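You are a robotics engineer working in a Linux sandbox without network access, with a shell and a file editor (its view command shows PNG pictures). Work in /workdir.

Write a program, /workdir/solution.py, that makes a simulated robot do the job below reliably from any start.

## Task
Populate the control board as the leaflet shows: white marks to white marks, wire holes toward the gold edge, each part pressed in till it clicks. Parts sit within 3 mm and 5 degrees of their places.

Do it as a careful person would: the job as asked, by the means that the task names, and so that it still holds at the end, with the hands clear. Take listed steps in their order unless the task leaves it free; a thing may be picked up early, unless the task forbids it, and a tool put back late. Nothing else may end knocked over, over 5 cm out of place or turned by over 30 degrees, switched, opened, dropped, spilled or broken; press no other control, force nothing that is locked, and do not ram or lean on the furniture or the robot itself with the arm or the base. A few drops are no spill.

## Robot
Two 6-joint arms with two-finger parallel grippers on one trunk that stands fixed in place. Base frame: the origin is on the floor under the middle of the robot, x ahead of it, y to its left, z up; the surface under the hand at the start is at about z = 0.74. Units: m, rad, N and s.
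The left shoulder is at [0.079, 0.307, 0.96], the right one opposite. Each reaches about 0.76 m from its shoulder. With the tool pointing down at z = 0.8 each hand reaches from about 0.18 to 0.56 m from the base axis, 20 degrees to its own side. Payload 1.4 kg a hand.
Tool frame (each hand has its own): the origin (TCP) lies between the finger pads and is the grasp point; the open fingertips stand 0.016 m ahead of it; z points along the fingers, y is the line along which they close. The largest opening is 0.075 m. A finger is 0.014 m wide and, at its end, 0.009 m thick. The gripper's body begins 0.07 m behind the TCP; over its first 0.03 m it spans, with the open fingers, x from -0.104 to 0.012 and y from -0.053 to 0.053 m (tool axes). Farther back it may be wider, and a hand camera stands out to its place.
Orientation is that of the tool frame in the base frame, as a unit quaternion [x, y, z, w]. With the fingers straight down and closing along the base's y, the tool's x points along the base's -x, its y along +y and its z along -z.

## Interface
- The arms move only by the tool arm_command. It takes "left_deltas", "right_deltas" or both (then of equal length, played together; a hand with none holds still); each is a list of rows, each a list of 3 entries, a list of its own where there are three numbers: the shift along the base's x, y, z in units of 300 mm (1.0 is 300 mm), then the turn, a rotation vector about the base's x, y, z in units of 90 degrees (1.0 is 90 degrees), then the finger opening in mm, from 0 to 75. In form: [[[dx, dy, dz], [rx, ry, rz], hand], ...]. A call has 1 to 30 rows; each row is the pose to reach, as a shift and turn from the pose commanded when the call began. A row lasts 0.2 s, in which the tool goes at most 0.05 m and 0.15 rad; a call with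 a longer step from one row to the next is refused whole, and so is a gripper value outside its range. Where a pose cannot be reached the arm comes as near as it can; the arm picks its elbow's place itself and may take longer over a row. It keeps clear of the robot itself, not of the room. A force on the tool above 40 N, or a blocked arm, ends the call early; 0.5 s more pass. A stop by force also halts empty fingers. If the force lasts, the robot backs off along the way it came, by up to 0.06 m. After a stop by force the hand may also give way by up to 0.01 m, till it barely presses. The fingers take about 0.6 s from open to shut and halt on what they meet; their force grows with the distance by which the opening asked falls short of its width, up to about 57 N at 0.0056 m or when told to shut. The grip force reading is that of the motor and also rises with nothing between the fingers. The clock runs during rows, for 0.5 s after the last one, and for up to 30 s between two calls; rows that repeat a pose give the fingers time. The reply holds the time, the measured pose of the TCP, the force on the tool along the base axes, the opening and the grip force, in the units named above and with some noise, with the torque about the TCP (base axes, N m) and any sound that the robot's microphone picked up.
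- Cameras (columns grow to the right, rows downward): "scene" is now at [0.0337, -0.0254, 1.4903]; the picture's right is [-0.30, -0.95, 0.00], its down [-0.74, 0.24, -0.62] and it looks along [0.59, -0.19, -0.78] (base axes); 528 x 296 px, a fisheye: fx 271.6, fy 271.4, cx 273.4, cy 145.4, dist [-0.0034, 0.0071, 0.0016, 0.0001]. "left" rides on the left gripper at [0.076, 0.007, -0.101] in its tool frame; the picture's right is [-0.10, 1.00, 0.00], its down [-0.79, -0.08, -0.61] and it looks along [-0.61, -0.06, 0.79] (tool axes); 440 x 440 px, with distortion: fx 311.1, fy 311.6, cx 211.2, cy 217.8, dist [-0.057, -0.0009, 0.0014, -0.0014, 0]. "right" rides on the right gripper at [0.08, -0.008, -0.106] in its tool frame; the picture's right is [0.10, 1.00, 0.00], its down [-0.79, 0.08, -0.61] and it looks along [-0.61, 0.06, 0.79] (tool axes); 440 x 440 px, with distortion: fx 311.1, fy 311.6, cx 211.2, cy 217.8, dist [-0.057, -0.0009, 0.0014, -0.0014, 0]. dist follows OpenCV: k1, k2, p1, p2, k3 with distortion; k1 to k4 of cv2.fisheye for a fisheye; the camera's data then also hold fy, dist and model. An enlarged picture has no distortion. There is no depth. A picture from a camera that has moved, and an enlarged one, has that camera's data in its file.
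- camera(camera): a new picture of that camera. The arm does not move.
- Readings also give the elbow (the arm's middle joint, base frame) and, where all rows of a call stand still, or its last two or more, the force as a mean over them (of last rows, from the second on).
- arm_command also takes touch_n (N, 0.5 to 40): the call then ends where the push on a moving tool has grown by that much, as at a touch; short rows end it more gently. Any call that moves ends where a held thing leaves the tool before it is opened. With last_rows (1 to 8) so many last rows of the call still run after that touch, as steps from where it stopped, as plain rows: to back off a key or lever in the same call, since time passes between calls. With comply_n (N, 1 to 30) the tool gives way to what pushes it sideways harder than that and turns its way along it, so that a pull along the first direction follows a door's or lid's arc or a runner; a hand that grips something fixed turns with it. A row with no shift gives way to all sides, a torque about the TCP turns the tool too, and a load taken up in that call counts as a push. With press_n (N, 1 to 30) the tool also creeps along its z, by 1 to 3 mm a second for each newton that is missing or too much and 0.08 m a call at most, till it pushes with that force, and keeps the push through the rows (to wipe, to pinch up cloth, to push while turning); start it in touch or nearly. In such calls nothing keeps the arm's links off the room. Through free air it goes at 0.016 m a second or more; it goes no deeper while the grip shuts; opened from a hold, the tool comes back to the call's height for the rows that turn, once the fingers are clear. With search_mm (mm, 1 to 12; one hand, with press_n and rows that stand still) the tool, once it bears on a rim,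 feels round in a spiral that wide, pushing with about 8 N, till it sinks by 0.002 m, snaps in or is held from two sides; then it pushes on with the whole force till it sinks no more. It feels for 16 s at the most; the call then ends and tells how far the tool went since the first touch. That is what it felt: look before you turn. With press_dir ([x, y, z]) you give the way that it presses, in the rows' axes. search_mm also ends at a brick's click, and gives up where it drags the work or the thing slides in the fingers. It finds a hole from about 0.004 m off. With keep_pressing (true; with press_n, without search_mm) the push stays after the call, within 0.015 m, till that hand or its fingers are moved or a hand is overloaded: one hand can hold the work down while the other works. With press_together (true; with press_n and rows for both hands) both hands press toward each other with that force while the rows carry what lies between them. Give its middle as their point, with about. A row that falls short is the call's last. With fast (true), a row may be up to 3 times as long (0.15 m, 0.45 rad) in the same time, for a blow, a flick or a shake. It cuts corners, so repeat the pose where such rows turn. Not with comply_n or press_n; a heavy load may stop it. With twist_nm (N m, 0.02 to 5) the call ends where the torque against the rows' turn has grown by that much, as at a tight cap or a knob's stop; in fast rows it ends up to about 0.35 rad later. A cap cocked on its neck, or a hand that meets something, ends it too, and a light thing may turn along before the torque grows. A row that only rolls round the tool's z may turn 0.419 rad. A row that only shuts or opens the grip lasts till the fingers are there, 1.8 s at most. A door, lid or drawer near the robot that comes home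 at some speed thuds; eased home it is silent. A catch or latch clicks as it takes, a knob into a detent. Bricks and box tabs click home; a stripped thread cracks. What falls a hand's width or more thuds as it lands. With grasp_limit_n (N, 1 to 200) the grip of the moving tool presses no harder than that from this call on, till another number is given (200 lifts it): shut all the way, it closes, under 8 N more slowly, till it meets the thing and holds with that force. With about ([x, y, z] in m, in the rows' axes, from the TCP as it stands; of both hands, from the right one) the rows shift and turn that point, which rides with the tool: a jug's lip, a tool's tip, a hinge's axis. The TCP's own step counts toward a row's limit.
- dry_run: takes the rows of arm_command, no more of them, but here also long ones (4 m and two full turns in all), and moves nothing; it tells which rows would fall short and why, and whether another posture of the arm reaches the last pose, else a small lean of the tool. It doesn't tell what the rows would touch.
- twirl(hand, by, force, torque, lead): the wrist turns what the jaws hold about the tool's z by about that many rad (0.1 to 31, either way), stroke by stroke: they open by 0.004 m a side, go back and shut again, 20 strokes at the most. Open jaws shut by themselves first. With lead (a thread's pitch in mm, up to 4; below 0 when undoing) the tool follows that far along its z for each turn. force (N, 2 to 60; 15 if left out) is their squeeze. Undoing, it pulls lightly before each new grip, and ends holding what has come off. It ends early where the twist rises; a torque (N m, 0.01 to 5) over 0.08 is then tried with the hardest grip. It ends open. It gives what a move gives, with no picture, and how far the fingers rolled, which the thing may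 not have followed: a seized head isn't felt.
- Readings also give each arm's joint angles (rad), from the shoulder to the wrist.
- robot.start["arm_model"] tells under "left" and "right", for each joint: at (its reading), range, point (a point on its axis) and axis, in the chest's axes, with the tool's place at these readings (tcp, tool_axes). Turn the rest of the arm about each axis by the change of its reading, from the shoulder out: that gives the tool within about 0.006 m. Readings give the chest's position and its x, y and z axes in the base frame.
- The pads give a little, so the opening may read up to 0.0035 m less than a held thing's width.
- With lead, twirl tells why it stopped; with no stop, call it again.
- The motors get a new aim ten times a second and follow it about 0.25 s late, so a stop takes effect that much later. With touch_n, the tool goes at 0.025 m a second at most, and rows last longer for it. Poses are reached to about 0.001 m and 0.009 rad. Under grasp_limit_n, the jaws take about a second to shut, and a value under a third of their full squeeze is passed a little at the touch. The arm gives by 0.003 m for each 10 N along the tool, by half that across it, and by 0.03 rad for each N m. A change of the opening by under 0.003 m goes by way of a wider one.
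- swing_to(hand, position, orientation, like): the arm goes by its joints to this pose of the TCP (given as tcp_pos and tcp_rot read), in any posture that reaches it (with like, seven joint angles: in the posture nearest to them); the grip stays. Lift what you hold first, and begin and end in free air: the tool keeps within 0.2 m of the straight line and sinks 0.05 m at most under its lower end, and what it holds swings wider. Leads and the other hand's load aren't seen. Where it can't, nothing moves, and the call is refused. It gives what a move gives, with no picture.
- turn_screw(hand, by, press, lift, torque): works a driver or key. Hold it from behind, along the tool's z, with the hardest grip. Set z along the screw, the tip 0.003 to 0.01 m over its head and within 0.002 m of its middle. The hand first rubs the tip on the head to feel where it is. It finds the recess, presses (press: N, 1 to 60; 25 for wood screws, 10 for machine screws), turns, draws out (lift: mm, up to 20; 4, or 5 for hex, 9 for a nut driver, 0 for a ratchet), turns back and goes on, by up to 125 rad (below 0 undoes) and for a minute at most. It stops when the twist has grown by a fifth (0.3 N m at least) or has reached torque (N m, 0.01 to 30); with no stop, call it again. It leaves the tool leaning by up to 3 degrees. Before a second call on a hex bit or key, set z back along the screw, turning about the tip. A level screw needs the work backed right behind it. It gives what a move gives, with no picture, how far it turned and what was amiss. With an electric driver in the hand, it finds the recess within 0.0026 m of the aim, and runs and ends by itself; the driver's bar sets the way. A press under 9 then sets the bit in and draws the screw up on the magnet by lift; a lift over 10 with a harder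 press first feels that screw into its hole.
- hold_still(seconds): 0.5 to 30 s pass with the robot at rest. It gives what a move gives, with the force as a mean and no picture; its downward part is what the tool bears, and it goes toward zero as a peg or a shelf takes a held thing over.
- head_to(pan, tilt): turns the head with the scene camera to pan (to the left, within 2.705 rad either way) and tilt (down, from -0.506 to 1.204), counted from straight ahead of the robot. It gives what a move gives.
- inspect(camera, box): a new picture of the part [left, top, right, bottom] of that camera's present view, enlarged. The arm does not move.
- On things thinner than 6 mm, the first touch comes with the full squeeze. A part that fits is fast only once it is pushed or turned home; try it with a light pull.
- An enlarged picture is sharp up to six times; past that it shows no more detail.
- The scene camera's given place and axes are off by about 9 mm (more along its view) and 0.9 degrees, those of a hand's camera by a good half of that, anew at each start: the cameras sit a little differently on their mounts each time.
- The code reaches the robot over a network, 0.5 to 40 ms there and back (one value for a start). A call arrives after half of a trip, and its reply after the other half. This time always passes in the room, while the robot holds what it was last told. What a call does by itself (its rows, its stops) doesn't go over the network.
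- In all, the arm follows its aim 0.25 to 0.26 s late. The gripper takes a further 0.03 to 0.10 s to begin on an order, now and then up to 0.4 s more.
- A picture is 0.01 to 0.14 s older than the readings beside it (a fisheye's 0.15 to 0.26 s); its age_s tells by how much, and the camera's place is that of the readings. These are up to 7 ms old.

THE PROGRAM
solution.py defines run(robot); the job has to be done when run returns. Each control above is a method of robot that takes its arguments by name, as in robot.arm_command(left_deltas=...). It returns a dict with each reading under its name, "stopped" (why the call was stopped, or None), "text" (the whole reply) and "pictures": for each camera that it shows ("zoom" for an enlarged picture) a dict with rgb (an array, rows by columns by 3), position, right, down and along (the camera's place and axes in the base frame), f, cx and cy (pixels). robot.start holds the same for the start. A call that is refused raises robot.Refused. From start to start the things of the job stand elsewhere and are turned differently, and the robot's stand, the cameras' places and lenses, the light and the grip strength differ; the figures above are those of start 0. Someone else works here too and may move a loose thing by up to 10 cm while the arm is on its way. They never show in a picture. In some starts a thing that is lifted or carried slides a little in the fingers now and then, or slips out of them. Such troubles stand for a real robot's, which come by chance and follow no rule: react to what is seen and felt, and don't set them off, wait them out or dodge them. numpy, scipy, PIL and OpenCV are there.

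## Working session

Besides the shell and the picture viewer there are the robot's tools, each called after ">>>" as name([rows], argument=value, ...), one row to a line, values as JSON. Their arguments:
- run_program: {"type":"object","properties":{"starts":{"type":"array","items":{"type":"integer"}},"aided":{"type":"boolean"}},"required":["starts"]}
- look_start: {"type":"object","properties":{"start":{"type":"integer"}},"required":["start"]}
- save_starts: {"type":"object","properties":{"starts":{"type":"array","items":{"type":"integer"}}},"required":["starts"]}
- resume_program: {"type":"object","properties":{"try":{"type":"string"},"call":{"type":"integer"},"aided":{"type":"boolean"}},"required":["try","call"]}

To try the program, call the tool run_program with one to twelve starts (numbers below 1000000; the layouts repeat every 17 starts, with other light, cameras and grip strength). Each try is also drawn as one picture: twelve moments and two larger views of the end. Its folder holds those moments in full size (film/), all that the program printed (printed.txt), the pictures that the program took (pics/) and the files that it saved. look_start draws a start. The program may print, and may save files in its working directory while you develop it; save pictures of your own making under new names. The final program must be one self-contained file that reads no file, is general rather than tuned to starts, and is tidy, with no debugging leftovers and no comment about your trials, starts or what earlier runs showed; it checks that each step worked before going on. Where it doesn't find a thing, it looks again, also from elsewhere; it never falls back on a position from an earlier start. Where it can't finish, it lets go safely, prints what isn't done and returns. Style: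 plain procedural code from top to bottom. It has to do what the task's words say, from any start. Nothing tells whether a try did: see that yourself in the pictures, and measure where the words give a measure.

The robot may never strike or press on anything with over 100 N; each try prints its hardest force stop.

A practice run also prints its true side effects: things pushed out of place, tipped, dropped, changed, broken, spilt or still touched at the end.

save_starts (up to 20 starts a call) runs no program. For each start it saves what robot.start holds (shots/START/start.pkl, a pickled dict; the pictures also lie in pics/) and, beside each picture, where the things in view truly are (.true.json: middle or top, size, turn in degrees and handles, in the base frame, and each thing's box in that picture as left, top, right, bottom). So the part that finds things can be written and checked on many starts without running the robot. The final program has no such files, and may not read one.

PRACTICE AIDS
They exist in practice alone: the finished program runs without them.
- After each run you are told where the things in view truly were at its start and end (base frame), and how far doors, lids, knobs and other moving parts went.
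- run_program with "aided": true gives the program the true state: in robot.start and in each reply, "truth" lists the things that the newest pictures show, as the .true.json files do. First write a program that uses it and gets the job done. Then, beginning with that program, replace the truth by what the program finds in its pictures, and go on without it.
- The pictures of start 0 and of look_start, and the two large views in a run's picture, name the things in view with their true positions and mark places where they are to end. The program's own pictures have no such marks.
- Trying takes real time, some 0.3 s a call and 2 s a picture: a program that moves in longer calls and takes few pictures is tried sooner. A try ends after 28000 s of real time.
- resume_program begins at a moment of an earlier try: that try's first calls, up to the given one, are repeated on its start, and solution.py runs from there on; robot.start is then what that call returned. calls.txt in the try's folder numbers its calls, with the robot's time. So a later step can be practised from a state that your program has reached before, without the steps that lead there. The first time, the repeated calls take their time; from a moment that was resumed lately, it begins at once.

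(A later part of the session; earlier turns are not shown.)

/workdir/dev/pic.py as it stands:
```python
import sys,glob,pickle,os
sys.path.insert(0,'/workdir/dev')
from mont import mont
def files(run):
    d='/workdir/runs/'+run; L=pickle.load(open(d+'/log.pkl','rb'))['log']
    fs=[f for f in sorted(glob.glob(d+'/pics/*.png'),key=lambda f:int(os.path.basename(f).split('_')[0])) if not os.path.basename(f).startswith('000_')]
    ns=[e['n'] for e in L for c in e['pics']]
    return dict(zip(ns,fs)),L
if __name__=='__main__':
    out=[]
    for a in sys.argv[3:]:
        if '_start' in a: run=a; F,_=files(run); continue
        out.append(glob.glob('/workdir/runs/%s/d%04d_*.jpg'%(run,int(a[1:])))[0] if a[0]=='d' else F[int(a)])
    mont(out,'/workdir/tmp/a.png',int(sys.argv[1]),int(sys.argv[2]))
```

View /workdir/tmp/a.png

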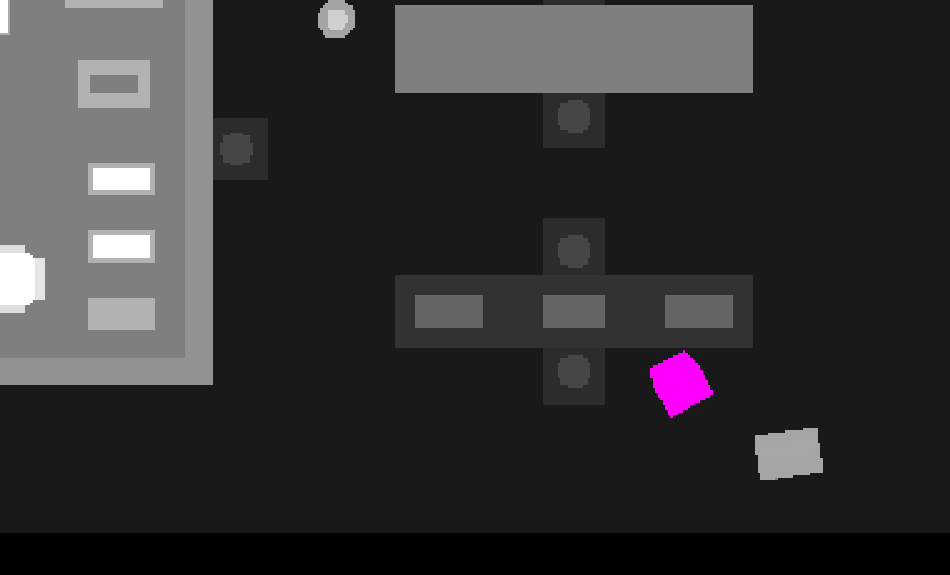

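```bash
cd /workdir && cat dev/col2.py | head -30; cat dev/util.py | head -30; cat dev/mont.py; grep -n "survey\|LOST" runs/027_start7/dbg.txt runs/028_start5/dbg.txt | cut -c1-150; python3 - <<'E'
import sys; sys.path.insert(0,'dev')
from pic import files
F,L=files('027_start7')
print([(n,L[n-1]['args'].get('camera')) for n in F if L[n-1]['args'].get('camera')=='scene'][:40])
print(L[-5].keys())
E
```

```text
exec(open('/workdir/dev/vis.py').read())
SV=pickle.load(open('/workdir/tmp/surv.pkl','rb'))
NM={'round blue capacitor':'capacitor','black plug-in relay':'black relay','orange plug-in relay':'orange relay','white spacer':'spacer','green terminal plug':'green plug','grey terminal plug':'grey plug','display module':'display'}
def model_name(n): return NM.get(n,n.replace('plug-in ',''))
def true_pose(t,sgn):
    n=model_name(t['name']); b=SHAPES[n]
    R=turn(Z,t['yaw']+sgn*90)
    if 'fuse' in n: R=R@turn(Y,90)
    return pose(t['centre'])@R@pose(-b["middle"])
if __name__=='__main__':
  OUT=[];ims=[]
  for s in range(17):
    V=[viewof(w,w['T']) for w in SV[s]['views'][:9]]
    for t in SV[s]['things']:
        n=model_name(t['name']); b=SHAPES[n]
        px=[project(v,t['centre']) for v in V]; k=np.argmax([min(p.min(),528-p.max()) for p in px]); v=V[k]
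        if min(px[k].min(),528-px[k].max())<30: print('edge',s,n); continue
        best=[]
        for sgn in(1,-1):
            T,_,sc=fit_shape(v,b,true_pose(t,sgn),np.diag([.001,.001,.03,.002,.002,.0003])**2,(2,1,1))
            P=apply(T,b['faces'][:,0]); N=b['faces'][:,1]@T[:3,:3].T; ray=v['T'][:3,3]-P; ok=(N*ray).sum(1)/norm(ray)>0.3; ok[ok]=in_sight(v,b,T,P[ok])
            p=np.int32(np.round(project(v,P[ok]))); c=np.float32(v['rgb'][p[:,1],p[:,0]])
            u,w=np.int32(px[k]); patch=v['rgb'][max(0,w-90):w+90,max(0,u-90):u+90].reshape(-1,3)
            tab=np.median(patch[(patch[:,1]>np.percentile(patch[:,1],40))],0)
            best.append(dict(s=s,n=n,k=k,T=T,sgn=sgn,sc=sc,c=c,tab=tab,paint=b['paints'][ok],nz=N[ok,2],d=gap(true_pose(t,sgn),T)))
        OUT.append(best)
  pickle.dump(OUT,open('/workdir/tmp/col.pkl','wb'))
  for n in SHAPES:
    B=[o for o in OUT if o[0]['n']==n]
    if not B: continue
import sys,glob,pickle,json,os
import numpy as np,cv2
from scipy.spatial.transform import Rotation as Rot
sys.path.insert(0,'/workdir/dev')
from mont import mont
np.set_printoptions(precision=4,suppress=True,linewidth=200)
def rv(v): return Rot.from_rotvec(v).as_matrix()
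def lg(R): return Rot.from_matrix(R).as_rotvec()
def load(run):
    """log entries; picture entries get 'pic' (with file) and 'r' (last readings)"""
    d=glob.glob('/workdir/runs/'+run)[0]
    L=pickle.load(open(d+'/log.pkl','rb'))
    fs=[f for f in sorted(glob.glob(d+'/pics/*.png'),key=lambda f:int(os.path.basename(f).split('_')[0])) if not os.path.basename(f).startswith('000_')]
    i=0;r=L['start']
    for e in L['log']:
        if 'left_tcp_pos' in e: r=e
        e['r']=r
        for c,p in e['pics'].items():
            e['pic']=dict(p,file=fs[i]);i+=1
    assert i==len(fs),(i,len(fs))
    return L
def img(p): return cv2.imread(p['file'])
def camof(p): return np.array([p['right'],p['down'],p['along']]).T,np.array(p['position'])
import sys,cv2,numpy as np,glob,os
def mont(files,out,cols=3,size=528,label=True):
    ims=[]
    for f in files:
        im=cv2.imread(f) if isinstance(f,str) else f
        s=size/max(im.shape[:2]); im=cv2.resize(im,None,fx=s,fy=s,interpolation=cv2.INTER_CUBIC if s>1 else cv2.INTER_AREA)
        c=np.zeros((size,size,3),np.uint8); c[:im.shape[0],:im.shape[1]]=im[:size,:size]
        if label and isinstance(f,str): cv2.putText(c,os.path.basename(f)[:-4],(3,14),0,0.5,(0,0,255),1)
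        ims.append(c)
    while len(ims)%cols: ims.append(ims[0]*0)
    cv2.imwrite(out,np.vstack([np.hstack(ims[i:i+cols]) for i in range(0,len(ims),cols)]))
if __name__=='__main__':
    run=glob.glob(f'/workdir/runs/{int(sys.argv[1]):03d}_*')[0]
    cols=int(sys.argv[2]);size=int(sys.argv[3])
    fs=[]
    for n in sys.argv[4:]: fs+=sorted(glob.glob(f'{run}/pics/{int(n):03d}_*.png'))
    mont(fs,'/workdir/tmp/a.png',cols,size)
runs/027_start7/dbg.txt:222:447 LOST
runs/027_start7/dbg.txt:223:457 survey [('purple fuse', 0.93), ('display', 0.93), ('yellow fuse', 0.92), ('grey plug', 0.88), ('spacer', 0.87), ('spac
runs/027_start7/dbg.txt:225:465 survey [('purple fuse', 0.93), ('display', 0.93), ('yellow fuse', 0.92), ('grey plug', 0.87), ('spacer', 0.87), ('spac
runs/027_start7/dbg.txt:227:473 survey [('purple fuse', 0.93), ('display', 0.93), ('yellow fuse', 0.92), ('grey plug', 0.88), ('spacer', 0.87), ('spac
runs/027_start7/dbg.txt:229:481 survey [('purple fuse', 0.93), ('display', 0.93), ('yellow fuse', 0.92), ('grey plug', 0.87), ('spacer', 0.87), ('spac
runs/027_start7/dbg.txt:231:489 survey [('purple fuse', 0.93), ('display', 0.93), ('yellow fuse', 0.92), ('grey plug', 0.88), ('spacer', 0.87), ('spac
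runs/027_start7/dbg.txt:233:497 survey [('purple fuse', 0.93), ('display', 0.93), ('yellow fuse', 0.92), ('grey plug', 0.88), ('spacer', 0.87), ('spac
runs/027_start7/dbg.txt:235:505 survey [('purple fuse', 0.93), ('display', 0.93), ('yellow fuse', 0.92), ('grey plug', 0.88), ('spacer', 0.87), ('spac
runs/028_start5/dbg.txt:6:73 survey [('yellow fuse', 0.96), ('orange relay', 0.95), ('purple fuse', 0.95), ('orange relay', 0.95), ('long chip', 0.93)
runs/028_start5/dbg.txt:397:765 survey [('display', 0.91)]
[(4, 'scene'), (5, 'scene'), (6, 'scene'), (7, 'scene'), (8, 'scene'), (9, 'scene'), (10, 'scene'), (11, 'scene'), (12, 'scene'), (13, 'scene'), (450, 'scene'), (451, 'scene'), (452, 'scene'), (453, 'scene'), (454, 'scene'), (455, 'scene'), (456, 'scene'), (457, 'scene'), (458, 'scene'), (459, 'scene'), (460, 'scene'), (461, 'scene'), (462, 'scene'), (463, 'scene'), (464, 'scene'), (465, 'scene'), (466, 'scene'), (467, 'scene'), (468, 'scene'), (469, 'scene'), (470, 'scene'), (471, 'scene'), (472, 'scene'), (473, 'scene'), (474, 'scene'), (475, 'scene'), (476, 'scene'), (477, 'scene'), (478, 'scene'), (479, 'scene')]
dict_keys(['stopped', 'text', '3.69 times; it has an f, cx and cy of its own', 'truth', 'pics', 'name', 'args', 'real', 'n', 'tag', 'scene', 'arms'])
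```

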